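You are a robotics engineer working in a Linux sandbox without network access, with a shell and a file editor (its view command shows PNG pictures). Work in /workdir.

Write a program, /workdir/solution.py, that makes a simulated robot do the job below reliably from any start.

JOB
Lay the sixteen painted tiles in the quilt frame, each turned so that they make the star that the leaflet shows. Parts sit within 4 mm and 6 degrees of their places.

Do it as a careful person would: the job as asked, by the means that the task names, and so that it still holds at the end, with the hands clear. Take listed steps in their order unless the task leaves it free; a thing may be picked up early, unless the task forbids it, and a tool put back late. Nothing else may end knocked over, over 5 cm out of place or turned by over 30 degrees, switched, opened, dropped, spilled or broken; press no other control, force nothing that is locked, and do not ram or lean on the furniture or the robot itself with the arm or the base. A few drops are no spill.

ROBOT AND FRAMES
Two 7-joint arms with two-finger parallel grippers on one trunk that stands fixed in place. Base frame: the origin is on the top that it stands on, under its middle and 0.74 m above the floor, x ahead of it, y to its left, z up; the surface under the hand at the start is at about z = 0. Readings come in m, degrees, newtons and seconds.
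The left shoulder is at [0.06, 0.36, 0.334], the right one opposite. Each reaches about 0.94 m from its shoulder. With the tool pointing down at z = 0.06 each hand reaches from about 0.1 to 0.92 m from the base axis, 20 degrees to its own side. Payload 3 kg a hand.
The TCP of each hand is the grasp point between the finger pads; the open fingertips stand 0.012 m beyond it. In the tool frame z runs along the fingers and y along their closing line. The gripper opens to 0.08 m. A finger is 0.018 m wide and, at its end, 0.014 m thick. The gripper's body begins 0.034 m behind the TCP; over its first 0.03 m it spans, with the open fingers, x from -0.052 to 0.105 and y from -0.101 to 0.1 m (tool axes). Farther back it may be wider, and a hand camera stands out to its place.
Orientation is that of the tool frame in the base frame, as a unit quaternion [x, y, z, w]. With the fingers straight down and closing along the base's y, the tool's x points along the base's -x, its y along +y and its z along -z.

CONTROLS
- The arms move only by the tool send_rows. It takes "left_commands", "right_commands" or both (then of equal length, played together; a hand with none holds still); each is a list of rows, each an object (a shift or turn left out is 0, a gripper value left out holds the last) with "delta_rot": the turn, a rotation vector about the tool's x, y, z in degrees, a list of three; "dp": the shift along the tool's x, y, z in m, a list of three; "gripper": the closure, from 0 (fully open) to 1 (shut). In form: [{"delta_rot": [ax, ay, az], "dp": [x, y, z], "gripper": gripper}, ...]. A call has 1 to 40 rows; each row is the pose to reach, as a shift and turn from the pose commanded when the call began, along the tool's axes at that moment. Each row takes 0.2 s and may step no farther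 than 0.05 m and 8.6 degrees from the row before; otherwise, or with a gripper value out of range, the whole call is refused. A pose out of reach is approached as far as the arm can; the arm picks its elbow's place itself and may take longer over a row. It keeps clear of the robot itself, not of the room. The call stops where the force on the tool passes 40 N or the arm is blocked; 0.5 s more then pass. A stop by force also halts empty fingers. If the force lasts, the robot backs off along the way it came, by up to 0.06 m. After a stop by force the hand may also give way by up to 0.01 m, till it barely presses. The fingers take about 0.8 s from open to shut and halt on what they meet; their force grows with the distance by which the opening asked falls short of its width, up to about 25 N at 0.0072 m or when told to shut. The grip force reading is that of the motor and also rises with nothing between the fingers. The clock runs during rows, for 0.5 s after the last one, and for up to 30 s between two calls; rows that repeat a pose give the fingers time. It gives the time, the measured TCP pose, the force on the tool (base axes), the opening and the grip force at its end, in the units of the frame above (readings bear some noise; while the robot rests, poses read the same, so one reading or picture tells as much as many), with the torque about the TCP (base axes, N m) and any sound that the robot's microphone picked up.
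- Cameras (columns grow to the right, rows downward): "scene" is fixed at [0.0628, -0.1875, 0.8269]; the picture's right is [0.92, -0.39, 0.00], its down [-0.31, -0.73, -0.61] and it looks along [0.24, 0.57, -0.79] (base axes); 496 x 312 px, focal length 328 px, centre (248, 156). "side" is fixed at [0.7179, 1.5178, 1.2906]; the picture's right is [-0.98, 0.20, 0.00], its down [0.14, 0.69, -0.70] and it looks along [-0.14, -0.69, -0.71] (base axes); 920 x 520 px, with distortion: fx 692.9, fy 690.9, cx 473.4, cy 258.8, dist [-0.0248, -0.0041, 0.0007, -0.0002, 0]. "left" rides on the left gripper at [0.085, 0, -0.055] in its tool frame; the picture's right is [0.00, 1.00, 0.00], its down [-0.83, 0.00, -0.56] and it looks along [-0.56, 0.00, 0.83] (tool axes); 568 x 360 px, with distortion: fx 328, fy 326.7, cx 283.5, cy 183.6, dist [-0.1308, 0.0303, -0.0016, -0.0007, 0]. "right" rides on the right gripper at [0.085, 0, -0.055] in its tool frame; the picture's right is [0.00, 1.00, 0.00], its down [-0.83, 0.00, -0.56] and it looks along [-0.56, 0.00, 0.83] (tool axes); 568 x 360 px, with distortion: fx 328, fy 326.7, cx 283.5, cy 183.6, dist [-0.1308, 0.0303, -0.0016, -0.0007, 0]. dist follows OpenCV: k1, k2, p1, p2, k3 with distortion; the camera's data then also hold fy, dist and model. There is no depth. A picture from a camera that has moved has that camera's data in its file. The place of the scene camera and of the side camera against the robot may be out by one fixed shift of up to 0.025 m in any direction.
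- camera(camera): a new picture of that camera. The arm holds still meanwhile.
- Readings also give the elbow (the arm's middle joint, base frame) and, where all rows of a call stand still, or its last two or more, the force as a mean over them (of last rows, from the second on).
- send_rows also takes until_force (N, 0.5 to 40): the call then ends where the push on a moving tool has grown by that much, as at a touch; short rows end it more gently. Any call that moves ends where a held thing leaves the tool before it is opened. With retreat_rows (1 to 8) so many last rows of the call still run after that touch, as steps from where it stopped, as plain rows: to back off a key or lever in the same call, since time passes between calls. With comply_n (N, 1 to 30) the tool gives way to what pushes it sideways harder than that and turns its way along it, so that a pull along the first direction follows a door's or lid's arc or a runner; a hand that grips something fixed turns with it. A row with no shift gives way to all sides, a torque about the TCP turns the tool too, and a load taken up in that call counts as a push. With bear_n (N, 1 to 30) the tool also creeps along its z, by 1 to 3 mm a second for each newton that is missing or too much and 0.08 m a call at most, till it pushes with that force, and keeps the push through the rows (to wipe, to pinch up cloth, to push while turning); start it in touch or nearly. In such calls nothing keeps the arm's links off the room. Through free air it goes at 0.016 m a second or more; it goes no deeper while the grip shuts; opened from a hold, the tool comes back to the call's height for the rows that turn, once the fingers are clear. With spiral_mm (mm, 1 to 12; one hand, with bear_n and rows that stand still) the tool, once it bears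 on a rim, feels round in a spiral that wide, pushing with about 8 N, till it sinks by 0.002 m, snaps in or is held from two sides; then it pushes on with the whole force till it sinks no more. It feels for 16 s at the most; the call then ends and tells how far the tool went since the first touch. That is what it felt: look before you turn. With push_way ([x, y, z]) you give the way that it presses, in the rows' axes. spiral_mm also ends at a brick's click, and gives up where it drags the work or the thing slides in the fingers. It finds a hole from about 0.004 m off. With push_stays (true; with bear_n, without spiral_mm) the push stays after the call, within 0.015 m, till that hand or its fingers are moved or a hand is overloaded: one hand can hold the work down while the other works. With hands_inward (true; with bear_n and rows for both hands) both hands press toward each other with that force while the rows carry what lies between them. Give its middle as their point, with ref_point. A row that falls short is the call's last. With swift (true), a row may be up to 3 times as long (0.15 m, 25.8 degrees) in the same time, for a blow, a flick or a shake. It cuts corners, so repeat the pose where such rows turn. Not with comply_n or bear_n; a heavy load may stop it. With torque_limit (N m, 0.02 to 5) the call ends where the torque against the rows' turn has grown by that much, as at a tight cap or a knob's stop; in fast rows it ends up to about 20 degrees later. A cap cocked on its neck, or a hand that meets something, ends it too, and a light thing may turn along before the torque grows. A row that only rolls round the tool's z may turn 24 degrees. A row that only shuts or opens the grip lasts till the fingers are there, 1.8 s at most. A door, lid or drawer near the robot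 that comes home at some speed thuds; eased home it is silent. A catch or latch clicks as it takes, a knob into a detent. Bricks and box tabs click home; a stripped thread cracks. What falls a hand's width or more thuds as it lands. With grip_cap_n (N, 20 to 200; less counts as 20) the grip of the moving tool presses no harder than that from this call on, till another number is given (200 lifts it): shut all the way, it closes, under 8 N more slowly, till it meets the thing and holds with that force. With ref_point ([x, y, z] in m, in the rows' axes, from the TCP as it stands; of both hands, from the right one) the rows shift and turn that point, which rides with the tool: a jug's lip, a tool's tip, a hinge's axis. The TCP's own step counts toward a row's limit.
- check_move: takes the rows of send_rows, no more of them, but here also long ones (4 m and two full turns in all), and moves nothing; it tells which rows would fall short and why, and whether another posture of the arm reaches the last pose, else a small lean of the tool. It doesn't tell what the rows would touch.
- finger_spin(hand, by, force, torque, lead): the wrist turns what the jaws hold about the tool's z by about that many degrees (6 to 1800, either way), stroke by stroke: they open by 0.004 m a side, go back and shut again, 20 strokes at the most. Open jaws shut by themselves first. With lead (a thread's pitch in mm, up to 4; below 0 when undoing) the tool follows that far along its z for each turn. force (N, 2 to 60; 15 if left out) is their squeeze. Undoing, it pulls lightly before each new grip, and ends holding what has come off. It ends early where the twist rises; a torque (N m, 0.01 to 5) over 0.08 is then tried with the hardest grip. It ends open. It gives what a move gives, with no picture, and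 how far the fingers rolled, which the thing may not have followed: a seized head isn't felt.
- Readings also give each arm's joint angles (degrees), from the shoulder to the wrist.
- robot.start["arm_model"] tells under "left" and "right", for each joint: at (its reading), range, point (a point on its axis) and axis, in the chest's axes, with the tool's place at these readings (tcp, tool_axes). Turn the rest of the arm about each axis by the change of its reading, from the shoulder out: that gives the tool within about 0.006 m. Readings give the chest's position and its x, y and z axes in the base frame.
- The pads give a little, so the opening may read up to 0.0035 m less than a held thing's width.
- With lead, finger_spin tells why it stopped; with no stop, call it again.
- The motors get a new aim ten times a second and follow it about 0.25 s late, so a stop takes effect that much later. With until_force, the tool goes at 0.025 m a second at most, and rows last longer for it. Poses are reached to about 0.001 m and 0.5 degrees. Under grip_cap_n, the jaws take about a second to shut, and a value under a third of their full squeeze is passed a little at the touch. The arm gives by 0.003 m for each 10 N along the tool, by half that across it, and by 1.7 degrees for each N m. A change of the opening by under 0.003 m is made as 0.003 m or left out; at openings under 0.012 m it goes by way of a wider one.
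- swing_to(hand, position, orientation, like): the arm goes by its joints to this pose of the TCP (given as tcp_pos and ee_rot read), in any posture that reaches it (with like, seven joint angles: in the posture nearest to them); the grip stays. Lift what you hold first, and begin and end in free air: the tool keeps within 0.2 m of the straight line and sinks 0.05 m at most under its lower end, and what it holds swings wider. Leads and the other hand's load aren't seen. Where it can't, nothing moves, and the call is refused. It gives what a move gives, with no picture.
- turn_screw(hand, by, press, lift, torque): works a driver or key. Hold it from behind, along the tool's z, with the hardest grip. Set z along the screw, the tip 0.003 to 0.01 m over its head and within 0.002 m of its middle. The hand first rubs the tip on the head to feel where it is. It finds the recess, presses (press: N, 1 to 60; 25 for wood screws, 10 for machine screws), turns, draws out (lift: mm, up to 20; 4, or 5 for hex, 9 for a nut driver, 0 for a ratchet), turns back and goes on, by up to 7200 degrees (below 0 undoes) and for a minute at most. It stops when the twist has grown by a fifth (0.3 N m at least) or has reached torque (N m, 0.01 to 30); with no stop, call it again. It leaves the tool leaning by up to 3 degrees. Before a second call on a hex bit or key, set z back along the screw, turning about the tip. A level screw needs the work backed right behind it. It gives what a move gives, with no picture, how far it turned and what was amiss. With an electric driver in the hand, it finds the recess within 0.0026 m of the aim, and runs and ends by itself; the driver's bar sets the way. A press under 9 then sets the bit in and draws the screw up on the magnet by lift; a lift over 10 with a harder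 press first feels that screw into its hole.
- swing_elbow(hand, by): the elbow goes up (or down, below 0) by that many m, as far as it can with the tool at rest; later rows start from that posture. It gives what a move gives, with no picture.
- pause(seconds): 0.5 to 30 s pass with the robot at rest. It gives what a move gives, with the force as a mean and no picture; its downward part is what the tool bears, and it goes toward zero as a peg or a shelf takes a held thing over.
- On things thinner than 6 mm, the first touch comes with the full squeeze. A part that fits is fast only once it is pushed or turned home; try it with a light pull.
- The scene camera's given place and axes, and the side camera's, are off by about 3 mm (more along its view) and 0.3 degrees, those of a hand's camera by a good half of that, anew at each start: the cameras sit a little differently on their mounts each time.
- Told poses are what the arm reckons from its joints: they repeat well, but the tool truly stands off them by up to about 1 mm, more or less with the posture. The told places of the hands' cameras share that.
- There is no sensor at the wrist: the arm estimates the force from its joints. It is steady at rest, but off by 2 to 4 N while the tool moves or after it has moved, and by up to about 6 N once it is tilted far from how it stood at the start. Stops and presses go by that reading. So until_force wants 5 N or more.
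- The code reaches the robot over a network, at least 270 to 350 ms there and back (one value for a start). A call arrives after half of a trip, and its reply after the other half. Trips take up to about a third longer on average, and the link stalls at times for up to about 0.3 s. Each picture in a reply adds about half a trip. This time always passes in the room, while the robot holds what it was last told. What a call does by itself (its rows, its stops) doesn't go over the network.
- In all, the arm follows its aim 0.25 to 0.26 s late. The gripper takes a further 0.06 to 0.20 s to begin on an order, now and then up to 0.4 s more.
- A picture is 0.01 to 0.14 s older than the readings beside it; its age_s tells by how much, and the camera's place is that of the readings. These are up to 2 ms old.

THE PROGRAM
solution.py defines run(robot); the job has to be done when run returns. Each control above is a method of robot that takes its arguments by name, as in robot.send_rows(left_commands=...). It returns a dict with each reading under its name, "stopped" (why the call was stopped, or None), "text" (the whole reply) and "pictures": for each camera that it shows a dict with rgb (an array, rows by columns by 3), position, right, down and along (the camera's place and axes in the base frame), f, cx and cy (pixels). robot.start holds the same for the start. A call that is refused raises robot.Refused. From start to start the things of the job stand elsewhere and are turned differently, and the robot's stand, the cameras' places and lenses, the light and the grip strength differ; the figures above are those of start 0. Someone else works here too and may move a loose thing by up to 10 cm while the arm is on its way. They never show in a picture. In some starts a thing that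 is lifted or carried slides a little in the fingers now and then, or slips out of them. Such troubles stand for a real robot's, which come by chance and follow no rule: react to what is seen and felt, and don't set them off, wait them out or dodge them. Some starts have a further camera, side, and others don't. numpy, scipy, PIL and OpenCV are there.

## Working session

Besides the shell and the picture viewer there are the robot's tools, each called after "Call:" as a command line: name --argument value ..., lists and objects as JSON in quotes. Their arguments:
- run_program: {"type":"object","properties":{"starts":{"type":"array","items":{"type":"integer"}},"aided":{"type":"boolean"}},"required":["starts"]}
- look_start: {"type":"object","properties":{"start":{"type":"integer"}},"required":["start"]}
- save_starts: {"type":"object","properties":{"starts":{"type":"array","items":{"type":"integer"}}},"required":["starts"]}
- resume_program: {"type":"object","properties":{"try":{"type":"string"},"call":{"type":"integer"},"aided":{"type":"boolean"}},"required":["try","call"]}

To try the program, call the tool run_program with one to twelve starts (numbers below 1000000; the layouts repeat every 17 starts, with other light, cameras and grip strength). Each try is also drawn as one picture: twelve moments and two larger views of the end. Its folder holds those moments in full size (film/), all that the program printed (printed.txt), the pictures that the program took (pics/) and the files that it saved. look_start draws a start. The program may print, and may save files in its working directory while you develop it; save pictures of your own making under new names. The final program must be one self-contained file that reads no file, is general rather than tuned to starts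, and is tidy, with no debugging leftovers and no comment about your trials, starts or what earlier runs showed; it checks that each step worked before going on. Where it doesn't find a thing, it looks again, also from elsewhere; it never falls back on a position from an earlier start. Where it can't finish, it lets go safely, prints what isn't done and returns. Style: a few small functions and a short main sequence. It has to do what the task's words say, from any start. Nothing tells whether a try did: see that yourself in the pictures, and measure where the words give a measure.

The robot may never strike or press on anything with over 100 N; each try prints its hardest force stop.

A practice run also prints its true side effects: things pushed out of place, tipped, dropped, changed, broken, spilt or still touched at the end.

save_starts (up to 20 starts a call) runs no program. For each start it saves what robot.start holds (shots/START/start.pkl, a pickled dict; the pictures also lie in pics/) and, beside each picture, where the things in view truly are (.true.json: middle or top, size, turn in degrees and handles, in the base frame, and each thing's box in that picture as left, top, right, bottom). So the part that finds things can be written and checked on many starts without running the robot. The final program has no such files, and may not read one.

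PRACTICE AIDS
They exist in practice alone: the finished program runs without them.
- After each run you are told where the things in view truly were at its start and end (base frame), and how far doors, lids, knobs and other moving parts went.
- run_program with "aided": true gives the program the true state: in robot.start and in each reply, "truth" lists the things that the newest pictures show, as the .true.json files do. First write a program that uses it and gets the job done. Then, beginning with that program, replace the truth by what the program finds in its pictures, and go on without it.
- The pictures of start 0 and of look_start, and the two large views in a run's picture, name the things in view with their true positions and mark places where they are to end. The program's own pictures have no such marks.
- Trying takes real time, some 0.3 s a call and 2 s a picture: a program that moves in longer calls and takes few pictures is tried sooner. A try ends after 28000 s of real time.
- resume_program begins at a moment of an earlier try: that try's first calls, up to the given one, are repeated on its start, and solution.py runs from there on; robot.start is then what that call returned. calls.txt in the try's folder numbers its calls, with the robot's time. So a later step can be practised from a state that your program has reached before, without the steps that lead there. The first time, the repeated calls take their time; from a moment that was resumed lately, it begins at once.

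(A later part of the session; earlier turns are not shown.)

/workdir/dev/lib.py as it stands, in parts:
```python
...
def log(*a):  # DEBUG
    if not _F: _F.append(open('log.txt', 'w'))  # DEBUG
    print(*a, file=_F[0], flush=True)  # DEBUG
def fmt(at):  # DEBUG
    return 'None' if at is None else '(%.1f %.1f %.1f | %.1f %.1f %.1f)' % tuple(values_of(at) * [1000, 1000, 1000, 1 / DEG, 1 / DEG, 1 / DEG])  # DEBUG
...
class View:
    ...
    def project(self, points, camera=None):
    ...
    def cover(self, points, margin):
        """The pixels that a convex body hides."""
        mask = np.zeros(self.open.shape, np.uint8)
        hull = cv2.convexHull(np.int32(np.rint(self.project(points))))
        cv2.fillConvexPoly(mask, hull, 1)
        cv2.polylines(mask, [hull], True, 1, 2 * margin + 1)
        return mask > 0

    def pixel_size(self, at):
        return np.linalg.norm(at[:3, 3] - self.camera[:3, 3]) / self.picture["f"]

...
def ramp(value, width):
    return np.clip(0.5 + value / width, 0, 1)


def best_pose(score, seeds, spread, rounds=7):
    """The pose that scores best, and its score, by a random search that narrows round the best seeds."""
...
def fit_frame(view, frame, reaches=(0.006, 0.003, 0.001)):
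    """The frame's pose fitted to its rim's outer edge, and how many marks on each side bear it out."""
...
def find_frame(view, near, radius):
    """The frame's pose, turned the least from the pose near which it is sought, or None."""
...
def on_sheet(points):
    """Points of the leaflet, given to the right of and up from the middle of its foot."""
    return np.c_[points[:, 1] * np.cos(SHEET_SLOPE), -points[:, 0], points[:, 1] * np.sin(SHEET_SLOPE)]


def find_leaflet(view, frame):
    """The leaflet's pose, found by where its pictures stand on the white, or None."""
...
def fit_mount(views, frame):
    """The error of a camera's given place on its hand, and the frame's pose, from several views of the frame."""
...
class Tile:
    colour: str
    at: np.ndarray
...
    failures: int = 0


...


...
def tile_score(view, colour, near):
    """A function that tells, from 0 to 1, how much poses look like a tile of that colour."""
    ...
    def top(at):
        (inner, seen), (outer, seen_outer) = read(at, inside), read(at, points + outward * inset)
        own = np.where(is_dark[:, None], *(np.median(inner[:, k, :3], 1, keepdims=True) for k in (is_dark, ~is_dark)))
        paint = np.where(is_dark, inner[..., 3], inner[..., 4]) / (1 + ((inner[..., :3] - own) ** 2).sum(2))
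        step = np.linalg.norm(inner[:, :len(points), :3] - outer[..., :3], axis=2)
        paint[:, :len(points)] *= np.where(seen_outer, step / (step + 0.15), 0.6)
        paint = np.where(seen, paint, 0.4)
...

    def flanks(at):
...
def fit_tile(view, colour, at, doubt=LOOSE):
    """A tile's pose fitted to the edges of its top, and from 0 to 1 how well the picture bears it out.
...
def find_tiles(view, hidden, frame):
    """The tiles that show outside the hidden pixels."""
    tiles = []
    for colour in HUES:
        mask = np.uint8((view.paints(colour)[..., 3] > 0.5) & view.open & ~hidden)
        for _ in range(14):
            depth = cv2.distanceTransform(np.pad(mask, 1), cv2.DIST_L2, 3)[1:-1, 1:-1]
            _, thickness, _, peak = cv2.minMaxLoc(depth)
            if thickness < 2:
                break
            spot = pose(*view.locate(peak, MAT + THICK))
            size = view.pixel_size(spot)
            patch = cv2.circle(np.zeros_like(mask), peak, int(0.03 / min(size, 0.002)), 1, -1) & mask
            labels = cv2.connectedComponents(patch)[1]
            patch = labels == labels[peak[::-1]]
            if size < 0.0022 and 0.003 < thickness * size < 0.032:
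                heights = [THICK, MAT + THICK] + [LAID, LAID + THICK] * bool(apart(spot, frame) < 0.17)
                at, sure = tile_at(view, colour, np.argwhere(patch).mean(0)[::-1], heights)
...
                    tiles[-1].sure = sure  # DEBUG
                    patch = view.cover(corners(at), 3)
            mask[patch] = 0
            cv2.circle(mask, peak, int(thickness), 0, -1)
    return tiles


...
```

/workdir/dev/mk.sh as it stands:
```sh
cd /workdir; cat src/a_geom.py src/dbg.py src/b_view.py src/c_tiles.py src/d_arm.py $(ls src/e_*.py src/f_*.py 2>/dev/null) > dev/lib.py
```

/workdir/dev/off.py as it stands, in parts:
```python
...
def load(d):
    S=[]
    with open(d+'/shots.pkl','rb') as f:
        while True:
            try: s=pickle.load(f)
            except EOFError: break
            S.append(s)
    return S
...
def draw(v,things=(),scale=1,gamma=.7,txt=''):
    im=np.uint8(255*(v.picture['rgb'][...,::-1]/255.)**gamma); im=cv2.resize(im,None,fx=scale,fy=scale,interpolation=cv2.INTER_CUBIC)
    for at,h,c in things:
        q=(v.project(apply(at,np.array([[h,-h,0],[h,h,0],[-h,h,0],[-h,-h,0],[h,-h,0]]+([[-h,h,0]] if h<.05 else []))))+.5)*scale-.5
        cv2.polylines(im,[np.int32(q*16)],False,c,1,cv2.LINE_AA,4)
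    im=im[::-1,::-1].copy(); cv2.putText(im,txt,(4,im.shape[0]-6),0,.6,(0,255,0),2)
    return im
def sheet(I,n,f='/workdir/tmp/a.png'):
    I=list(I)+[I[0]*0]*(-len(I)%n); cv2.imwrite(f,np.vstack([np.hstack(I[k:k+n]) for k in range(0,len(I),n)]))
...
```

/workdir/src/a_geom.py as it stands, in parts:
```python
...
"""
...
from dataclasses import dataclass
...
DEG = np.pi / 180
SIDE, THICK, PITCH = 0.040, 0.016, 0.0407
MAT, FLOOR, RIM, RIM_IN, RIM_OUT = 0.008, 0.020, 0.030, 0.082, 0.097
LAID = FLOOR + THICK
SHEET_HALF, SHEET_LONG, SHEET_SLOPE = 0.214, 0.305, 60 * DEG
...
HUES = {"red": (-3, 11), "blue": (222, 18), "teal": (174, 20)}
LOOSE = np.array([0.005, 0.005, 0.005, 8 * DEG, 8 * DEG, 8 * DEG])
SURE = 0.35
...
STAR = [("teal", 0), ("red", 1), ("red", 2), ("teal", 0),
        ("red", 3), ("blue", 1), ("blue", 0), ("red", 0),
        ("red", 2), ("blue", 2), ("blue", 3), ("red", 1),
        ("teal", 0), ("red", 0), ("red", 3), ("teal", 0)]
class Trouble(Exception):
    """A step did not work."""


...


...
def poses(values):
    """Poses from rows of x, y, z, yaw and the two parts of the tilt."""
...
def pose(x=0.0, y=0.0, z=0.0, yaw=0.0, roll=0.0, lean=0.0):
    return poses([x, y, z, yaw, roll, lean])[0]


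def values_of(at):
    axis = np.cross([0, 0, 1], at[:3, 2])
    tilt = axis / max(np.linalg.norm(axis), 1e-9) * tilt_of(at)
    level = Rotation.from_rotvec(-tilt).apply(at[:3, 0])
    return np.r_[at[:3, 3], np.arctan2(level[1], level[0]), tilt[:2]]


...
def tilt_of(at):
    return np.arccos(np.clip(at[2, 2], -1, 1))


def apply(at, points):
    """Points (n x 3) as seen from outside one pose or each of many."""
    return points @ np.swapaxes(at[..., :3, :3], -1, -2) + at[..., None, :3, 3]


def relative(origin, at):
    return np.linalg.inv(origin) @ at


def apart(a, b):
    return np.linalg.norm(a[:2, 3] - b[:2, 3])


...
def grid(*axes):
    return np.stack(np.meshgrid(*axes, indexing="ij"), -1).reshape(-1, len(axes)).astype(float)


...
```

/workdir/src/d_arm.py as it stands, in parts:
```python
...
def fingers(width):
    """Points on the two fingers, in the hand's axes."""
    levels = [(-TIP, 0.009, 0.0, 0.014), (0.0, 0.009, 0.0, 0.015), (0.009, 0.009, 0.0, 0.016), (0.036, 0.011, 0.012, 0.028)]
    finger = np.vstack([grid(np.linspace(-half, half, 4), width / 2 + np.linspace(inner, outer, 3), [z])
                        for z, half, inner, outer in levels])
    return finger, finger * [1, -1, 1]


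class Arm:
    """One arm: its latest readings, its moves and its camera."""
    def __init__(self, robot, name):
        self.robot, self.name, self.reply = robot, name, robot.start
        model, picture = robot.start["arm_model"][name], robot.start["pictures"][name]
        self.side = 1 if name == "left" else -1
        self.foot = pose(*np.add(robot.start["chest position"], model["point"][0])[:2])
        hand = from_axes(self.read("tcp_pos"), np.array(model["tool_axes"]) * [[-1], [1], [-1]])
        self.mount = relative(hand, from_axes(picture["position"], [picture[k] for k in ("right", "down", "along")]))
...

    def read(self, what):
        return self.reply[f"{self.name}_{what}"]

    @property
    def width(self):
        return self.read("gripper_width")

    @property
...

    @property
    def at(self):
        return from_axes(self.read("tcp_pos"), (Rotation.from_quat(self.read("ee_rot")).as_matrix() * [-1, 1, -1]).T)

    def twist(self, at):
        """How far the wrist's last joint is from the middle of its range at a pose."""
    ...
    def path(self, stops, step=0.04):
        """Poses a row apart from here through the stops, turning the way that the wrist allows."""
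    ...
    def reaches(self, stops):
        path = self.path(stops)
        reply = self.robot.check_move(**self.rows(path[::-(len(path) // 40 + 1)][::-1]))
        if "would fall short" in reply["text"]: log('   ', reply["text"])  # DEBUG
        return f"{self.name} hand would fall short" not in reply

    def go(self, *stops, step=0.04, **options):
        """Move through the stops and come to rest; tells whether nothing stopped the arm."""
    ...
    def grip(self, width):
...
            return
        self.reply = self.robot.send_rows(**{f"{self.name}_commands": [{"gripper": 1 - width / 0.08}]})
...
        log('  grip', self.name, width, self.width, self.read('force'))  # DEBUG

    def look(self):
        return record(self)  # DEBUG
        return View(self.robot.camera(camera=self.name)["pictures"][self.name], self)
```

View /workdir/tmp/a.png

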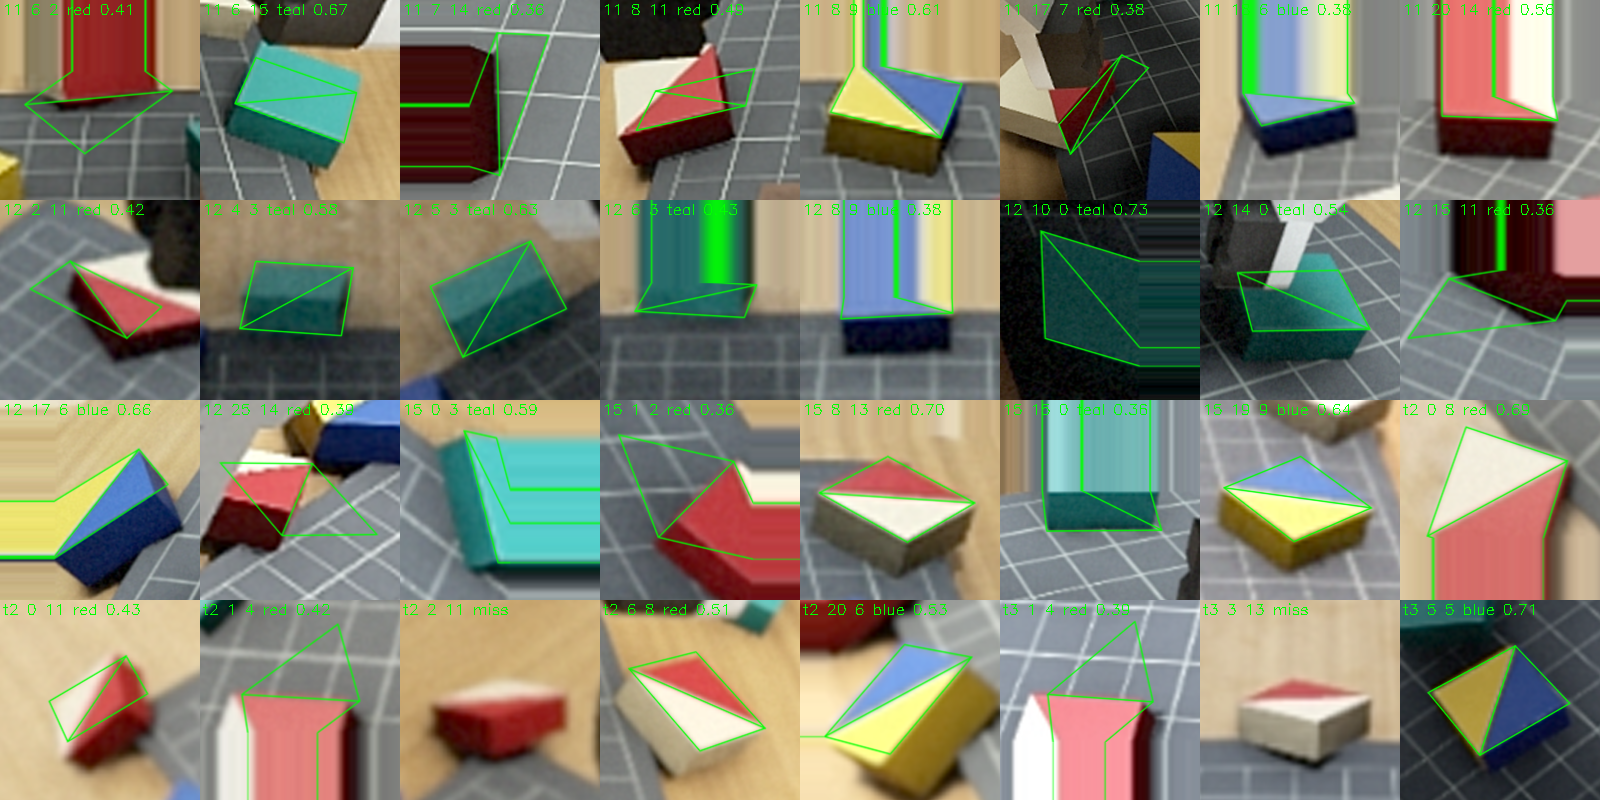

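```bash
cd /workdir
python3 - <<'E'
s=open('src/c_tiles.py').read()
s=s.replace('''    at: np.ndarray
    failures''','''    at: np.ndarray
    doubt: float
    failures''')
s=s.replace('''        return np.sqrt(paint[:, is_dark].mean(1) * paint[:, ~is_dark].mean(1))
''','''        lighter = own[:, ~is_dark][:, 0].max(1) - own[:, is_dark][:, 0].max(1)
        plausible = 1 if colour == "teal" else 0.3 + 0.7 * ramp(lighter + 0.25, 0.3)
        return np.sqrt(paint[:, is_dark].mean(1) * paint[:, ~is_dark].mean(1)) * plausible
''')
s=s.replace('''                if sure > SURE and view.read(view.project(corners(at)))[1].mean() > 0.7:
                    tiles.append(Tile(colour, at))
''','''                in_sight = view.read(view.project(corners(at, 0.002)))[1]
                if sure > SURE and in_sight.mean() > 0.7:
                    tiles.append(Tile(colour, at, 8 * size if in_sight.all() and sure > 0.5 else 0.025))
''')
s=s.replace('''def corners(at):
    return apply(at, grid([-SIDE / 2, SIDE / 2], [-SIDE / 2, SIDE / 2], [0, -THICK]))
''','''def corners(at, margin=0.0):
    half = SIDE / 2 + margin
    return apply(at, grid([-half, half], [-half, half], [0, -THICK]))
''')
open('src/c_tiles.py','w').write(s)
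s=open('src/a_geom.py').read()
s=s.replace('''TIP = 0.012
''','''TIP, OPEN, AJAR = 0.012, 0.052, 0.0445
SHALLOW, DEEP = 0.0055, 0.009
CARRY, HIGH, TOUCH = 0.078, 0.35, 7
''')
open('src/a_geom.py','w').write(s)
E
cat > src/e_bench.py <<'E'

# ---------------------------------------------------------------- what stands on the table

BODY = np.vstack([grid(np.linspace(-0.036, 0.036, 4), np.linspace(-0.106, 0.106, 9), [0.03, 0.11]),
                  grid([0.056], [-0.05, -0.017, 0.017, 0.05], [0.03, 0.11]),
                  grid([-0.11, -0.085, -0.06], [-0.03, 0, 0.03], [0.03, 0.09]),
                  grid([-0.06, 0.06], [-0.06, 0.06], [0.16, 0.22, 0.28])])


def outside_box(points, at, half, depth):
    """How far points are outside a square box that hangs below a pose."""
    local = apply(np.linalg.inv(at), points)
    return (np.abs(local + [0, 0, depth / 2]) - [half, half, depth / 2]).max(-1)


class Bench:
    """What was last seen of the frame, the leaflet and the tiles."""

    def __init__(self, frame, leaflet, feet):
        self.frame, self.middle, self.leaflet, self.feet = frame, frame, leaflet, feet
        self.loose, self.laid = [], {}

    def place(self, index):
        """The pose that a tile of the star is to have."""
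        row, column = divmod(index, 4)
        return self.frame @ pose((1.5 - row) * PITCH, (1.5 - column) * PITCH, LAID - RIM, STAR[index][1] * 90 * DEG)

    def ways_round(self, index):
        """All poses in which a tile looks as it should in its place."""
        return [self.place(index) @ pose(yaw=k * 90 * DEG) for k in range(4 if STAR[index][0] == "teal" else 1)]

    def miss(self, index, at):
        """How far and by what angle a tile is off a place."""
        turns = [abs(values_of(relative(way, at))[3]) for way in self.ways_round(index)]
        return apart(at, self.place(index)), min(turns)

    def on_frame(self, tile):
        return np.abs(relative(self.frame, tile.at)[:2, 3]).max() < RIM_OUT + 0.012

    def note(self, view):
        """Bring the loose tiles up to date with a picture, and give those that it shows."""
        hidden = np.zeros(view.open.shape, bool)
        panels = [apply(self.leaflet, on_sheet(corner + grid([0, 0.055], [0, 0.052])))
                  for corner in grid(np.arange(-0.22, 0.2, 0.055), np.arange(0, 0.3, 0.052))]
        for body in panels + [corners(tile.at)[::2] for tile in self.laid.values()]:
            if ((body - view.camera[:3, 3]) @ view.camera[:3, 2]).min() > 0.02:
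                hidden |= view.cover(body, 2)
        shown = []
        for new in find_tiles(view, hidden, self.frame):
            old = min((t for t in self.loose if t.colour == new.colour), key=lambda t: apart(t.at, new.at), default=None)
            if any(np.linalg.norm((t.at - new.at)[:3, 3]) < 0.014 for t in self.laid.values()):
                continue
            if old is None or apart(old.at, new.at) > 0.035:
                self.loose.append(old := new)
            elif new.doubt < 1.4 * old.doubt or apart(old.at, new.at) > old.doubt + new.doubt:
                old.at, old.doubt = new.at, new.doubt
            shown.append(old)
        for tile in [t for t in self.loose if t not in shown and view.pixel_size(t.at) < 0.0013]:
            covered, in_sight = view.read(view.project(corners(tile.at, 0.004)), hidden)
            if in_sight.all() and (self.on_frame(tile) or not covered.any()):
                self.loose.remove(tile)
        log('  note', len(shown), 'shown', len(self.loose), 'loose', len(self.laid), 'laid')  # DEBUG
        return shown

    def room(self, hands, width, but=None):
        """The least gap between the hand, in one or many poses, and anything else."""
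        points = apply(np.asarray(hands), np.vstack([BODY, *fingers(width)])).reshape(-1, 3)
        low = np.vstack([points[points[:, 2] < 0.07], [0, 0, 1]])
        x, y, z = apply(np.linalg.inv(self.leaflet), points).T
        ridge = SHEET_LONG * np.cos(SHEET_SLOPE)
        over_sheet = z * np.cos(SHEET_SLOPE) + (np.abs(x - ridge) - ridge) * np.sin(SHEET_SLOPE)
        within_rim = RIM_IN - np.abs(apply(np.linalg.inv(self.frame), low)[:, :2]).max(1)
        gaps = [low[:, 2], np.maximum(over_sheet, np.abs(y) - SHEET_HALF) - 0.012,
                np.maximum(outside_box(low, self.frame, RIM_OUT, RIM), within_rim)]
        gaps += [outside_box(low, t.at, SIDE / 2, 0.05) for t in self.loose + list(self.laid.values()) if t is not but]
        gaps += [np.linalg.norm(points[:, :2] - foot[:2, 3], axis=1) - 0.07 for foot in self.feet]
        return min(gap.min() for gap in gaps)


def height(at, z):
    return pose(z=z - at[2, 3]) @ at


def in_range(arm, hands):
    """A quick guess whether the arm's length and its wrist allow these poses."""
    wrists = apply(np.asarray(hands), np.array([[0, 0, 0.2]]))[:, 0, :2]
    out = np.linalg.norm(wrists - arm.foot[:2, 3], axis=1)
    return 0.21 < out.min() and out.max() < 0.83 and max(abs(arm.twist(at)) for at in hands) < 155 * DEG


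def route(arm, bench, goal, then=()):
    """Stops on a clear way that the arm can go to a pose (and on from there), or None."""
    if not in_range(arm, [goal, *then]):
        return None
    here, direct = arm.at, arm.path([goal])
    halfway, top = direct[(len(direct) - 1) // 2], max(here[2, 3], goal[2, 3])
    ways = [[], [height(here, top), height(goal, top)]]
    ways += [[pose(far * np.cos(way), far * np.sin(way)) @ height(halfway, top)]
             for far in (0.07, 0.14) for way in np.arange(8) * 45 * DEG]
    ways += [[height(here, max(z, top)), height(goal, max(z, top))] for z in (0.15, 0.24, HIGH)]
    need = min(0.004, bench.room([here, goal], arm.width) - 0.001)
    clear = (way + [goal] for way in ways if bench.room(path := arm.path(way + [goal], 0.02), arm.width) > need
             and in_range(arm, path[len(path) // 5:]))
    return next((way for way in islice(clear, 3) if arm.reaches(way + list(then))), None)


def travel(arm, bench, goals, step=0.04):
    """Go to the first of some poses that is clear and in reach."""
    for goal in goals:
        way = bench.room(goal, arm.width) > 0 and route(arm, bench, goal)
        if way:
            if not arm.go(*way, step=step):
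                raise Trouble(f"the {arm.name} arm was stopped: {arm.reply['stopped']}")
            return goal
    raise Trouble(f"the {arm.name} arm has no way to go")

E
sed -i 's/from itertools import product/from itertools import islice, product/' src/a_geom.py
cat > src/f_job.py <<'E'

# ---------------------------------------------------------------- looking round

def find_bench(left, right):
    """Raise both hands over everything and look for the frame and the leaflet."""
    for arm in (left, right):
        arm.go(height(arm.at, HIGH))
    right.go(resting_pose(right))
    for bearing, lean in product((-5, 25, -35, 55), (0, 20, -15)):
        lookout = left.foot @ pose(yaw=bearing * DEG)
        left.go(lookout @ pose(0.33, 0, HIGH, lean=lean * DEG))
        frame = find_frame(left.look(), lookout @ pose(0.48), 0.26)
        for turn in (0, 90, -90) if frame is not None else ():
            facing = frame @ pose(yaw=turn * DEG)
            ahead = pose(yaw=-45 * DEG)
            facing = facing @ pose(yaw=-round(values_of(relative(ahead, frame))[3] / (90 * DEG)) * 90 * DEG)
            left.go(height(facing, HIGH) @ pose(lean=-12 * DEG))
            leaflet = find_leaflet(left.look(), facing)
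            if leaflet is not None:
                return Bench(facing, leaflet, [left.foot, right.foot, pose()])
    raise Trouble("the frame or the leaflet was not found")


def resting_pose(arm):
    return arm.foot @ pose(yaw=(75 if arm.name == "left" else 20) * DEG) @ pose(0.38, 0, HIGH)


def views_from(arm, bench, lookouts):
    """Pictures from those of some poses that the arm can get to."""
    for lookout in lookouts:
        try:
            travel(arm, bench, [lookout])
        except Trouble:
            continue
        yield arm.look()


def calibrate(arm, bench):
    """Find how the camera truly sits on the hand by looking at the frame from several sides."""
    if arm.name == "left":
        plan = [(-90, -0.02, 0.17, 0), (-90, 0.03, 0.09, 0), (90, 0.03, 0.09, 0), (90, -0.02, 0.17, 0),
                (0, 0.02, 0.13, 22), (0, 0.03, 0.08, 0), (0, -0.04, 0.16, 0)]
    else:
        plan = [(90, -0.13, 0.2, 0), (55, -0.11, 0.14, 0), (120, -0.1, 0.14, 0), (90, -0.2, 0.12, -10)]
    lookouts = [bench.frame @ pose(yaw=yaw * DEG) @ pose(x, 0, z, lean=lean * DEG) for yaw, x, z, lean in plan]
    for _ in range(2):
        views = list(views_from(arm, bench, lookouts))
        frame = find_frame(views[-1], bench.frame, 0.12) if len(views) > 1 else None
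        fit = None if frame is None else fit_mount(views, frame)
        if fit is not None:
            (arm.mount_error, bench.frame), arm.calibrated = fit, True
            return
    raise Trouble(f"the {arm.name} camera's pictures of the frame do not agree")


def survey(arm, bench, wide=False):
    """Look all round the frame until sixteen tiles are known; wide, also from farther out."""
    lookouts = [bench.middle @ pose(0, 0, 0.25, yaw * DEG) for yaw in (-140, -90, 75, 105)]
    lookouts += [arm.foot @ pose(yaw=bearing * DEG) @ pose(out, 0, 0.3, yaw * DEG) for bearing, out, yaw in
                 [(50, 0.4, -150), (10, 0.42, -180), (-40, 0.4, -130), (-55, 0.42, 0), (-10, 0.4, -30),
                  (10, 0.55, 0), (35, 0.5, 0), (65, 0.35, 0)]]
    arm.grip(0.08)
    for view in views_from(arm, bench, lookouts[::-1] if wide else lookouts):
        bench.note(view)
        known = [t.colour for t in bench.loose + list(bench.laid.values()) if t.doubt < 0.02]
        if not wide and sorted(known) == sorted(colour for colour, _ in STAR):
            break
    for t in bench.loose: log('   ', t.colour, fmt(t.at), round(t.doubt, 4))  # DEBUG


def inspect(arm, bench):
    """Look at the frame: where it is, which places are rightly filled and what else lies about."""
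    for back, up in [(0.04, 0.16), (0.06, 0.28), (0.04, 0.16), (0.02, 0.2), (0.04, 0.17)]:
        travel(arm, bench, [bench.frame @ pose(yaw=yaw * DEG) @ pose(-back, 0, up) for yaw in (0, -90, 90)])
        view = arm.look()
        frame = find_frame(view, bench.frame, 0.14)
        if frame is not None:
            moved, bench.frame = apart(frame, bench.frame), frame
            log(' frame', fmt(frame))  # DEBUG
            if moved < 0.015 and up <= 0.2:
                break
    else:
        raise Trouble("the frame is not to be seen")
    bench.laid = {}
    for index, (colour, _) in enumerate(STAR):
        place = bench.place(index)
        free, sure = fit_tile(view, colour, place)
        if sure > SURE:
            flat = fit_tile(view, colour, height(pose(*values_of(free)[:4]), LAID), LOOSE * [1, 1, 0, 1, 0, 0])[0]
            off, turn = bench.miss(index, flat)
            log('   cell', index, '%.2f' % sure, fmt(relative(bench.frame @ pose(*relative(bench.frame, place)[:3, 3]), flat @ pose(yaw=-STAR[index][1] * 90 * DEG))), 'tilt %.1f dz %.1f' % (tilt_of(free) / DEG, (free[2, 3] - LAID) * 1000))  # DEBUG
            if off < 0.0025 and turn < 3.5 * DEG and tilt_of(free) < 4 * DEG and abs(free[2, 3] - LAID) < 0.005:
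                bench.laid[index] = Tile(colour, flat, 0.001)
    bench.loose = [tile for tile in bench.loose if not bench.on_frame(tile)]
    bench.note(view)


# ---------------------------------------------------------------- handling tiles

def laying_poses(arm, bench, index, held):
    """The hand's poses that put a tile, held so, in its place, the easiest first."""
    hands = [way @ np.linalg.inv(held) for way in bench.ways_round(index)]
    return sorted((at for at in hands if in_range(arm, [at]) and tilt_of(at) < 25 * DEG
                   and bench.room(pose(z=0.0095) @ at, AJAR) > 0.001), key=lambda at: abs(arm.twist(at)))


def grips(arm, bench, tile, index):
    """Clear ways to take a tile as (cost, hand's pose, opening), the best first.

    To be laid, it is taken by its very top, so that the fingers stay above its neighbours."""
    found, others = [], copy(bench)
    others.loose = [t for t in bench.loose if t is not tile]
    for quarter, lean, levelled in product(range(4), (0, 12, -12, 22, -22, 32, 40), (0, 0.6)):
        side = tile.at @ pose(yaw=quarter * 90 * DEG)
        roll = -levelled * np.arcsin(side[2, 1])
        slant = pose(roll=roll) @ pose(lean=lean * DEG) @ pose(z=TIP)
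        hand = side @ pose(z=-SHALLOW) @ slant
        if levelled and abs(roll) < 4 * DEG or not in_range(arm, [hand]):
            continue
        direct = index is not None and arm.name == "left" and not lean and not levelled and \
            laying_poses(arm, others, index, relative(hand, tile.at))
        depths = [SHALLOW] if direct else [min(DEEP, max(SHALLOW, tile.at[2, 3] - MAT - 0.002)), SHALLOW]
        for depth, opening in product(depths, (OPEN, AJAR + 0.002)):
            hand = side @ pose(z=-depth) @ slant
            gap = others.room([hand @ pose(z=up) for up in (0, 0.01, 0.03, 0.05)], opening)
            if gap > 0.0005:
                twist = max(abs(arm.twist(at)) for at in [hand] + (direct or [])[:1]) / (100 * DEG)
                cost = twist ** 4 + 3 * (not direct) + abs(lean) / 8 + 5 * levelled + (opening < OPEN) + (gap < 0.003)
                found.append((cost, hand, opening))
                break
    return sorted(found, key=lambda grip: grip[0])


def hover(hand):
    return pose(z=0.02) @ hand @ pose(z=0.035)


def plan_grip(arm, bench, tile, index):
    """The best grip on a tile that the arm can get to, as (way, hand's pose, opening), or None."""
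    for _, hand, opening in grips(arm, bench, tile, index)[:14]:
        way = route(arm, bench, hover(hand), [hand @ pose(z=0.015), hand])
        if way:
            return way, hand, opening
    return None


def take(arm, bench, tile, index):
    """Look closely at a tile, pick it up and give its pose in the hand."""
    for _ in range(4):
        plan = plan_grip(arm, bench, tile, index)
        if plan is None:
            raise OutOfReach(f"the {arm.name} hand cannot get at a {tile.colour} tile")
        way, hand, opening = plan
        step = relative(arm.at, hover(hand))
        if _ and tile.doubt < 0.005 and np.linalg.norm(step[:3, 3]) < 0.015 and np.trace(step) > 3.96:
            break
        arm.grip(OPEN)
        if not arm.go(*way):
            raise Trouble("the arm was stopped on its way to a tile")
        if tile not in bench.note(arm.look()):
            bench.loose = [t for t in bench.loose if t is not tile]
            for view in views_from(arm, bench, [pose(z=0.14) @ arm.at @ pose(-0.03)]):
                bench.note(view)
            raise Trouble(f"a {tile.colour} tile is no longer where it was")
        log(' tile', tile.colour, fmt(tile.at), round(tile.doubt, 4))  # DEBUG
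    else:
        raise Trouble("a tile could not be made out")
    arm.grip(opening)
    arm.go(hand @ pose(z=0.015))
    arm.go(hand, until_force=TOUCH)
    if np.linalg.norm((arm.at - hand)[:3, 3]) > 0.003:
        arm.go(arm.at @ pose(z=0.015), hover(hand))
        raise Trouble("the fingers met something beside a tile")
    arm.grip(0)
    if abs(arm.width - SIDE) > 0.004:
        arm.grip(min(0.08, max(OPEN, arm.width + 0.008)))
        arm.go(hand @ pose(z=0.015), hover(hand))
        raise Trouble("the fingers did not close on a tile's sides")
    held = relative(arm.at, tile.at)
    bench.loose.remove(tile)
    if not arm.go(pose(z=0.005) @ hand @ pose(z=0.008), height(hand, max(CARRY, hand[2, 3] + 0.025)), step=0.02):
        raise Trouble("a tile did not come up")
    return held


def in_hand(view, colour, held):
    """The pose in the hand of the tile that the fingers hold."""
    middle = pose(0, 0, -0.006)
    turn = pose(yaw=round(values_of(held)[3] / (90 * DEG)) * 90 * DEG)
    score = tile_score(view, colour, view.hand)
    seeds = grid(np.linspace(-0.02, 0.02, 17), [0], np.linspace(-0.006, 0.008, 7), [0], [0], np.arange(-50, 51, 5) * DEG)
    shift = best_pose(lambda at: score(view.hand @ middle @ at @ turn), seeds, [0.001, 0.001, 0.001, 0, 2 * DEG, 3 * DEG], 4)[0]
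    at, sure = max((fit_tile(view, colour, view.hand @ guess) for guess in (held, middle @ shift @ turn)),
                   key=lambda fit: fit[1])
    log(' held', fmt(relative(view.hand, at)), 'was', fmt(held), '%.2f' % sure)  # DEBUG
    if sure < SURE:
        raise Trouble("the tile does not sit in the fingers as it should")
    return relative(view.hand, at)


def lay(arm, bench, index, held):
    """Lower the held tile a little off its neighbours, slide it into line, sink it and let go."""
    colour = STAR[index][0]
    travel(arm, bench, [height(at, CARRY) for at in laying_poses(arm, bench, index, held)], 0.03)
    for rise in (CARRY, THICK + 0.006):
        view = arm.look()
        held = in_hand(view, colour, held)
        if rise == CARRY:
            view.open &= ~view.cover(corners(view.hand @ held), 4)
            frame, support = fit_frame(view, bench.frame, (0.003, 0.001))
            log(' frame low', fmt(relative(bench.frame, frame)), support)  # DEBUG
        hands = laying_poses(arm, bench, index, held)
        if not hands:
            raise Trouble("the tile has slid in the fingers")
        hand = max(hands, key=lambda at: np.trace(relative(arm.at, at)))
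        aside = pose(*bench.frame[:3, :3] @ [-0.002, -0.002, 0]) @ hand
        if not arm.go(pose(z=THICK + 0.006) @ aside, step=0.015):
            raise Trouble("the arm was stopped over the frame")
    low = next(z for z in np.arange(0.0005, 0.01, 0.0005) if bench.room(pose(z=z) @ hand, AJAR) > 0.0008)
    level = max(low, RIM - FLOOR + 0.002 if index % 4 == 3 or index >= 12 else 0.005)
    arm.go(pose(z=level) @ aside, pose(z=level) @ hand, step=0.003, until_force=TOUCH)
    arm.go(pose(z=low) @ hand, step=0.003, until_force=TOUCH)
    if arm.at[2, 3] - hand[2, 3] > low + 0.0025:
        arm.go(height(arm.at, CARRY), step=0.015)
        raise Trouble("the tile met something on its way down")
    log(' release', index, 'low %.1f' % (low * 1000), fmt(relative(bench.place(index), arm.at @ held)))  # DEBUG
    arm.grip(AJAR)
    arm.go(height(arm.at, CARRY), step=0.02)


def set_down(arm, bench, colour, held):
    """Put the held tile on a free part of the mat where the left hand can take it well."""
    def merit(spot):
        space = min([apart(spot, t.at) for t in bench.loose] + [apart(spot, bench.frame) - 0.09, 0.085])
        return space - 0.05 * apart(spot, arm.at) - (space < 0.06)
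    spots = [height(bench.middle @ pose(x, side * y), MAT + THICK) for x, y, side in
             grid(np.arange(-0.06, 0.07, 0.02), np.arange(0.16, 0.31, 0.02), [-1, 1])]
    spots = sorted((spot for spot in spots if 0.3 < apart(spot, bench.feet[0]) < 0.7), key=merit, reverse=True)
    yaw = values_of(arm.at @ held)[3]
    for spot, turn in product(spots, (0, 45, -45, 90, -90, 135, -135, 180)):
        at = pose(*spot[:3, 3], yaw + turn * DEG)
        hand = at @ np.linalg.inv(held)
        way = merit(spot) > -0.5 and bench.room(hand, OPEN) > 0.003 and route(arm, bench, height(hand, CARRY), [hand])
        if way:
            if not arm.go(*way, pose(z=0.012) @ hand, step=0.03):
                raise Trouble("the arm was stopped as it carried a tile")
            arm.go(hand, until_force=TOUCH)
            arm.grip(OPEN)
            arm.go(arm.at @ pose(z=0.015), hover(hand))
            bench.loose.append(Tile(colour, at, 0.01))
            return
    raise Trouble("there is no free place for the tile")


def bring(arm, bench, tile, index):
    """Take a tile to its place, or, where this grip will not do for that, to a better spot."""
    held = take(arm, bench, tile, index)
    try:
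        if arm.name == "left" and index is not None and laying_poses(arm, bench, index, held):
            return lay(arm, bench, index, held)
        held = in_hand(arm.look(), tile.colour, held)
    finally:
        if arm.holds:
            set_down(arm, bench, tile.colour, held)


def hand_across(left, right, bench, tile):
    """Let the right arm fetch a tile that lies too near the left arm's foot."""
    travel(left, bench, [resting_pose(left)])
    try:
        if not right.calibrated:
            calibrate(right, bench)
        bring(right, bench, tile, None)
    finally:
        travel(right, bench, [resting_pose(right)])


def fill(left, right, bench, index):
    """Do the next thing towards filling a place."""
    colour = STAR[index][0]
    tiles = [t for t in bench.loose if bench.on_frame(t)] or [t for t in bench.loose if t.colour == colour]
    if not tiles:
        return survey(left, bench)
    tile = min(tiles, key=lambda t: 4 * t.failures + 5 * apart(t.at, bench.frame) + 50 * t.doubt
               + 20 * max(0, 0.3 - apart(t.at, left.foot)) + min([grip[0] for grip in grips(left, bench, t, index)] + [12]))
    tile.failures += 1
    log('PLACE', index, tile.colour, fmt(tile.at))  # DEBUG
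    try:
        bring(left, bench, tile, index if tile.colour == colour else None)
    except OutOfReach:
        hand_across(left, right, bench, tile)


def run(robot):
    left, right = Arm(robot, "left"), Arm(robot, "right")
    bench = find_bench(left, right)
    left.grip(0); travel(left, bench, [height(bench.frame, 0.045)]); left.go(height(bench.frame, 0.025), step=0.001, until_force=5); left.grip(0.08)  # DEBUG
    calibrate(left, bench)
    survey(left, bench)
    for _ in range(30):
        try:
            inspect(left, bench)
            missing = [index for index in range(len(STAR)) if index not in bench.laid]
            if not missing:
                break
            fill(left, right, bench, missing[0])
        except Trouble as trouble:
            log('TROUBLE', trouble)  # DEBUG
            print(f"Trying again: {trouble}.")
    travel(left, bench, [resting_pose(left)])
    print(f"{len(bench.laid)} of {len(STAR)} tiles are laid.")
E
python3 - <<'E'
s=open('src/a_geom.py').read()
s=s.replace('from dataclasses','from copy import copy\nfrom dataclasses').replace('''    """A step did not work."""
''','''    """A step did not work."""


class OutOfReach(Trouble):
    """An arm has no clear grip on a tile."""
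''')
open('src/a_geom.py','w').write(s)
s=open('src/d_arm.py').read()
s=s.replace('''        self.reply = self.robot.send_rows(**{f"{self.name}_commands": [{"gripper": 1 - width / 0.08}]})
''','''        if abs(width - self.width) < 0.001:
            return
        self.reply = self.robot.send_rows(**{f"{self.name}_commands": [{"gripper": 1 - width / 0.08}]})
        self.shut = width == 0
''').replace("self.mount_error, self.calibrated = np.eye(4), False","self.mount_error, self.calibrated, self.shut = np.eye(4), False, False").replace('''    @property
    def at(''','''    @property
    def holds(self):
        return self.shut and self.width > 0.01

    @property
    def at(''')
open('src/d_arm.py','w').write(s)
E
sh dev/mk.sh; cp dev/lib.py solution.py; python3 -m pyflakes solution.py 2>/dev/null; python3 -c "import solution"
```

```text
(no output)
```

Call:
run_program --starts '[0]' --aided true

```text
start 0: the program ran to its end; ended at 974 s after 552 calls; force stops 0; side effects: none; picture: runs/006_start0/film.png
truly, at the start (base frame, m): quilt tile middle [0.639, 0.378, 0.016], turned 84.0 degrees; quilt tile middle [0.109, 0.208, 0.016], turned 12.0 degrees; quilt tile middle [0.228, 0.016, 0.016], turned 20.0 degrees; quilt tile middle [0.152, 0.091, 0.016], turned 38.0 degrees; quilt tile middle [0.584, 0.464, 0.016], turned 148.0 degrees; quilt tile middle [0.328, 0.238, 0.016], turned -63.0 degrees; quilt tile middle [0.573, 0.592, 0.016], turned -101.0 degrees; quilt tile middle [0.756, 0.445, 0.016], turned 149.0 degrees; quilt tile middle [0.179, 0.162, 0.016], turned 61.0 degrees; quilt tile middle [0.612, 0.534, 0.016], turned 158.0 degrees; quilt tile middle [0.337, 0.012, 0.014], turned 172.0 degrees; quilt tile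 middle [0.385, 0.502, 0.015], turned -151.0 degrees; quilt tile middle [0.419, 0.141, 0.016], turned -59.0 degrees; quilt tile middle [0.674, 0.589, 0.016], turned 173.0 degrees; quilt tile middle [0.591, 0.686, 0.016], turned -25.0 degrees; quilt tile middle [0.283, 0.378, 0.016], turned -50.0 degrees
truly, at the end (base frame, m): quilt tile middle [0.639, 0.378, 0.016], turned 84.0 degrees; quilt tile middle [0.109, 0.208, 0.016], turned 12.0 degrees; quilt tile middle [0.228, 0.016, 0.016], turned 20.0 degrees; quilt tile middle [0.152, 0.091, 0.016], turned 38.0 degrees; quilt tile middle [0.498, 0.307, 0.028], turned 45.0 degrees; quilt tile middle [0.328, 0.238, 0.016], turned -63.0 degrees; quilt tile middle [0.574, 0.592, 0.016], turned -101.0 degrees; quilt tile middle [0.581, 0.452, 0.016], turned 135.0 degrees; quilt tile middle [0.179, 0.162, 0.016], turned 61.0 degrees; quilt tile middle [0.612, 0.534, 0.016], turned 158.0 degrees; quilt tile middle [0.338, 0.012, 0.014], turned 172.0 degrees; quilt tile middle [0.329, 0.139, 0.016], turned 135.0 degrees; quilt tile middle [0.526, 0.339, 0.028], turned -45.0 degrees; quilt tile middle [0.674, 0.589, 0.016], turned 173.0 degrees; quilt tile middle [0.591, 0.686, 0.016], turned -25.0 degrees; quilt tile middle [0.283, 0.378, 0.016], turned -50.0 degrees
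Trying again: the fingers did not close on a tile's sides.
Trying again: the tile does not sit in the fingers as it should.
Trying again: a red tile is no longer where it was.
Trying again: a red tile is no longer where it was.
Trying again: a red tile is no longer where it was.
Trying again: a red tile is no longer where it was.
Trying again: a red tile is no longer where it was.
Trying again: a red tile is no longer where it was.
Trying again: a red tile is no longer where it was.
Trying again: a red tile is no longer where it was.
Trying again: a tile could not be made out.
Trying again: the tile does not sit in the fingers as it should.
Trying again: the tile does not sit in the fingers as it should.
Trying again: the tile does not sit in the fingers as it should.
Trying again: the tile does not sit in the fingers as it should.
Trying again: the tile does not sit in the fingers as it should.
Trying again: the tile has slid in the fingers.
Trying again: the tile does not sit in the fingers as it should.
Trying again: the tile does not sit in the fingers as it should.
Trying again: the tile does not sit in the fingers as it should.
Trying again: the tile has slid in the fingers.
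Trying again: the tile has slid in the fingers.
Trying again: the tile has slid in the fingers.
Trying again: the arm was stopped as it carried a tile.
Trying again: the tile has slid in the fingers.
Trying again: the tile does not sit in the fingers as it should.
Trying again: the right hand cannot get at a teal tile.
Trying again: the tile does not sit in the fingers as it should.
2 of 16 tiles are laid.
```

```bash
cd /workdir; L=runs/006_start0/log.txt; grep -n 'stopped' $L | head -3 | cut -c1-250; grep -v '^  go\|^  note\|would fall' $L | sed -n '30,100p' | cut -c1-160; grep ' held' $L | head -12
cat > dev/show.py <<'E'
from off import *
d=glob.glob('/workdir/runs/'+sys.argv[1])[0]; S=load(d)
sheet([draw(view(S[int(k)]),txt=k+' '+S[int(k)]['tag']) for k in sys.argv[2:]],min(3,len(sys.argv)-2))
E
python3 dev/show.py '006*' $(grep 'look .* lay' $L | head -6 | awk '{print $2}')
```

```text
11:  go left (441.1 336.6 25.0 | -44.9 0.0 0.0) err [ 1.1 -0.4  7.5] [-0.3, 1.4, 0.8] [3.9, 16.9, -0.3, 156.8, -0.1, 6.1, -41.2] 0.0 25.1 stopped in row 16 (left hand): the force on the tool changed by as much as was asked; the commanded pose now lie
99:  go left (527.2 339.9 49.9 | -45.2 -5.8 -6.4) err [-2.5 -0.5  1.5] [-0.1, -0.2, -0.2] [-10.6, 20.6, 12.6, 146.5, 10.3, 6.9, -54.5] 0.0389 155.3 stopped in row 8 (left hand): the force on the tool changed by as much as was asked; the commanded pos
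377:  go left (583.0 450.2 30.0 | -44.7 -0.1 -0.0) err [-0.6 -0.9  1.1] [0.0, -0.5, 1.0] [17.5, 33.1, -23.8, 127.6, 31.9, 25.2, -77.0] 0.0389 505.5 stopped in row 2 (left hand): the force on the tool changed by as much as was asked; the commanded pos
    red (756.5 445.6 22.5 | 148.9 0.3 -1.0) 0.0124
    red (678.1 595.4 17.5 | 172.9 1.0 -2.2) 0.0126
    blue (610.7 534.3 24.7 | 158.3 -0.5 -0.7) 0.0116
    blue (572.8 591.7 23.9 | -100.5 -0.1 -0.6) 0.011
    teal (640.9 379.4 19.0 | 84.8 1.4 -1.1) 0.01
    red (592.8 693.5 18.6 | -25.5 1.0 -0.9) 0.0138
  look 15 inspect<run
 frame (440.0 336.4 30.0 | -44.8 0.0 0.0)
PLACE 0 teal (418.8 138.8 22.7 | 30.8 -0.9 0.5)
  grip left 0.052 0.0518 [1.0, 0.6, 0.3]
  look 16 take<bring
 tile teal (419.1 139.8 23.6 | 30.9 -0.1 -0.1) 0.0035
  grip left 0 0.0 [-0.1, 0.1, 0.6]
  grip left 0.052 0.0521 [0.0, 0.1, 0.4]
TROUBLE the fingers did not close on a tile's sides
  look 17 inspect<run
 frame (440.1 336.6 30.0 | -44.8 0.0 0.0)
PLACE 0 teal (388.8 184.9 23.4 | 33.1 -0.1 -0.5)
  look 18 take<bring
 tile teal (388.4 185.1 23.2 | 32.9 -0.1 -0.1) 0.0035
  grip left 0 0.0389 [-0.4, 0.6, -0.3]
  look 19 lay<bring
 held (-7.6 -1.4 -8.0 | 89.8 -0.5 -18.6) was (0.3 -0.5 -6.8 | 90.3 -0.1 0.0) 0.52
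 frame low (0.2 0.0 0.0 | -0.0 0.0 0.0) [4 4]
  look 20 lay<bring
 held (0.3 -2.7 -9.1 | 90.4 -0.5 8.6) was (-7.6 -1.4 -8.0 | 89.8 -0.5 -18.6) 0.39
 release 0 low 0.5 (-0.5 -2.1 0.8 | 90.0 -0.1 -0.3)
  grip left 0.0445 0.0448 [-2.2, -0.2, 1.4]
  look 21 inspect<run
 frame (440.1 336.4 30.0 | -44.7 0.0 0.0)
   cell 0 0.91 (-1.9 0.2 0.0 | -0.1 0.0 0.0) tilt 0.5 dz 0.2
PLACE 1 red (582.0 463.2 25.5 | 147.6 -0.1 -0.3)
  grip left 0.052 0.0518 [1.1, -0.9, 0.0]
  look 22 take<bring
 tile red (583.4 463.1 24.8 | 147.7 -0.3 0.4) 0.0035
  grip left 0 0.0389 [0.4, 0.0, 1.3]
  look 23 lay<bring
 held (1.7 -0.9 -7.7 | 179.4 0.4 -1.3) was (-0.1 -0.3 -5.9 | 179.7 0.2 0.1) 0.45
 frame low (-0.0 0.9 0.0 | -0.0 0.0 0.0) [ 6 10]
  look 24 lay<bring
 held (2.2 -0.7 -8.2 | 179.9 0.8 -1.3) was (1.7 -0.9 -7.7 | 179.4 0.4 -1.3) 0.41
 release 1 low 0.5 (-0.1 1.0 1.9 | 0.1 -0.1 -0.3)
  grip left 0.0445 0.0448 [0.9, 0.4, 0.2]
  look 25 inspect<run
 frame (440.2 336.1 30.0 | -44.7 0.0 0.0)
   cell 0 0.84 (-2.3 0.2 0.0 | 0.2 0.0 0.0) tilt 0.8 dz -0.5
   cell 1 0.90 (0.4 -1.5 0.0 | -0.1 0.0 0.0) tilt 0.6 dz 0.6
PLACE 2 red (380.5 503.3 19.1 | -151.6 -11.5 -11.1)
  grip left 0.052 0.0518 [0.1, 0.6, -0.2]
  look 26 take<bring
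 tile red (385.2 501.1 22.4 | -151.4 -12.4 -13.0) 0.0036
  look 27 take<bring
 tile red (385.8 501.1 21.9 | -152.3 -13.3 -13.0) 0.0034
  grip left 0 0.0389 [-1.1, 0.9, 1.0]
  look 28 lay<bring
 held (4.4 2.5 -19.4 | 179.3 1.0 -46.6) was (-0.3 -0.3 -6.9 | -180.0 0.1 0.1) 0.25
  grip left 0.052 0.0521 [-0.5, 0.7, 0.5]
TROUBLE the tile does not sit in the fingers as it should
  look 29 inspect<run
 frame (440.0 336.8 30.0 | -44.7 0.0 0.0)
   cell 0 0.82 (-2.0 0.2 -0.0 | 0.1 0.0 0.0) tilt 0.4 dz -0.5
   cell 1 0.93 (0.3 -1.5 -0.0 | -0.1 0.0 0.0) tilt 0.2 dz 1.6
PLACE 2 red (329.3 139.2 24.9 | 134.9 0.1 0.1)
  look 30 take<bring
 tile red (329.3 139.2 24.9 | 134.9 0.1 0.1) 0.0088
  look 31 take<bring
  look 32 views_from<take
TROUBLE a red tile is no longer where it was
  look 33 inspect<run
 frame (440.4 337.0 30.0 | -44.6 0.0 0.0)
   cell 0 0.85 (-1.8 0.2 0.0 | -0.0 0.0 0.0) tilt 0.6 dz -0.2
 held (-7.6 -1.4 -8.0 | 89.8 -0.5 -18.6) was (0.3 -0.5 -6.8 | 90.3 -0.1 0.0) 0.52
 held (0.3 -2.7 -9.1 | 90.4 -0.5 8.6) was (-7.6 -1.4 -8.0 | 89.8 -0.5 -18.6) 0.39
 held (1.7 -0.9 -7.7 | 179.4 0.4 -1.3) was (-0.1 -0.3 -5.9 | 179.7 0.2 0.1) 0.45
 held (2.2 -0.7 -8.2 | 179.9 0.8 -1.3) was (1.7 -0.9 -7.7 | 179.4 0.4 -1.3) 0.41
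 held (4.4 2.5 -19.4 | 179.3 1.0 -46.6) was (-0.3 -0.3 -6.9 | -180.0 0.1 0.1) 0.25
 held (0.8 -0.7 -7.4 | 179.9 0.1 -0.3) was (0.2 -0.3 -6.9 | -179.9 -0.2 0.1) 0.21
 held (0.0 -0.8 -6.0 | -179.4 0.9 0.2) was (0.6 0.3 -6.3 | -180.0 -0.1 0.2) 0.33
 held (-4.1 -6.8 -11.5 | -175.8 18.3 -52.6) was (-0.5 -0.6 -6.0 | 179.8 0.0 0.1) 0.19
 held (-4.1 -4.6 -10.1 | -174.7 16.8 -40.6) was (0.4 -0.3 -6.7 | -179.7 0.0 0.0) 0.34
 held (-8.4 -2.5 -5.5 | -173.9 16.4 -30.1) was (0.1 0.5 -6.6 | -179.8 0.4 -0.2) 0.34
 held (-4.4 -0.9 -10.6 | -175.6 17.9 -48.4) was (0.0 0.4 -6.9 | -179.8 0.2 0.1) 0.36
 held (-2.6 -5.4 -11.7 | -174.1 18.6 -40.9) was (0.5 0.4 -6.7 | -180.0 -0.1 -0.0) 0.26
```

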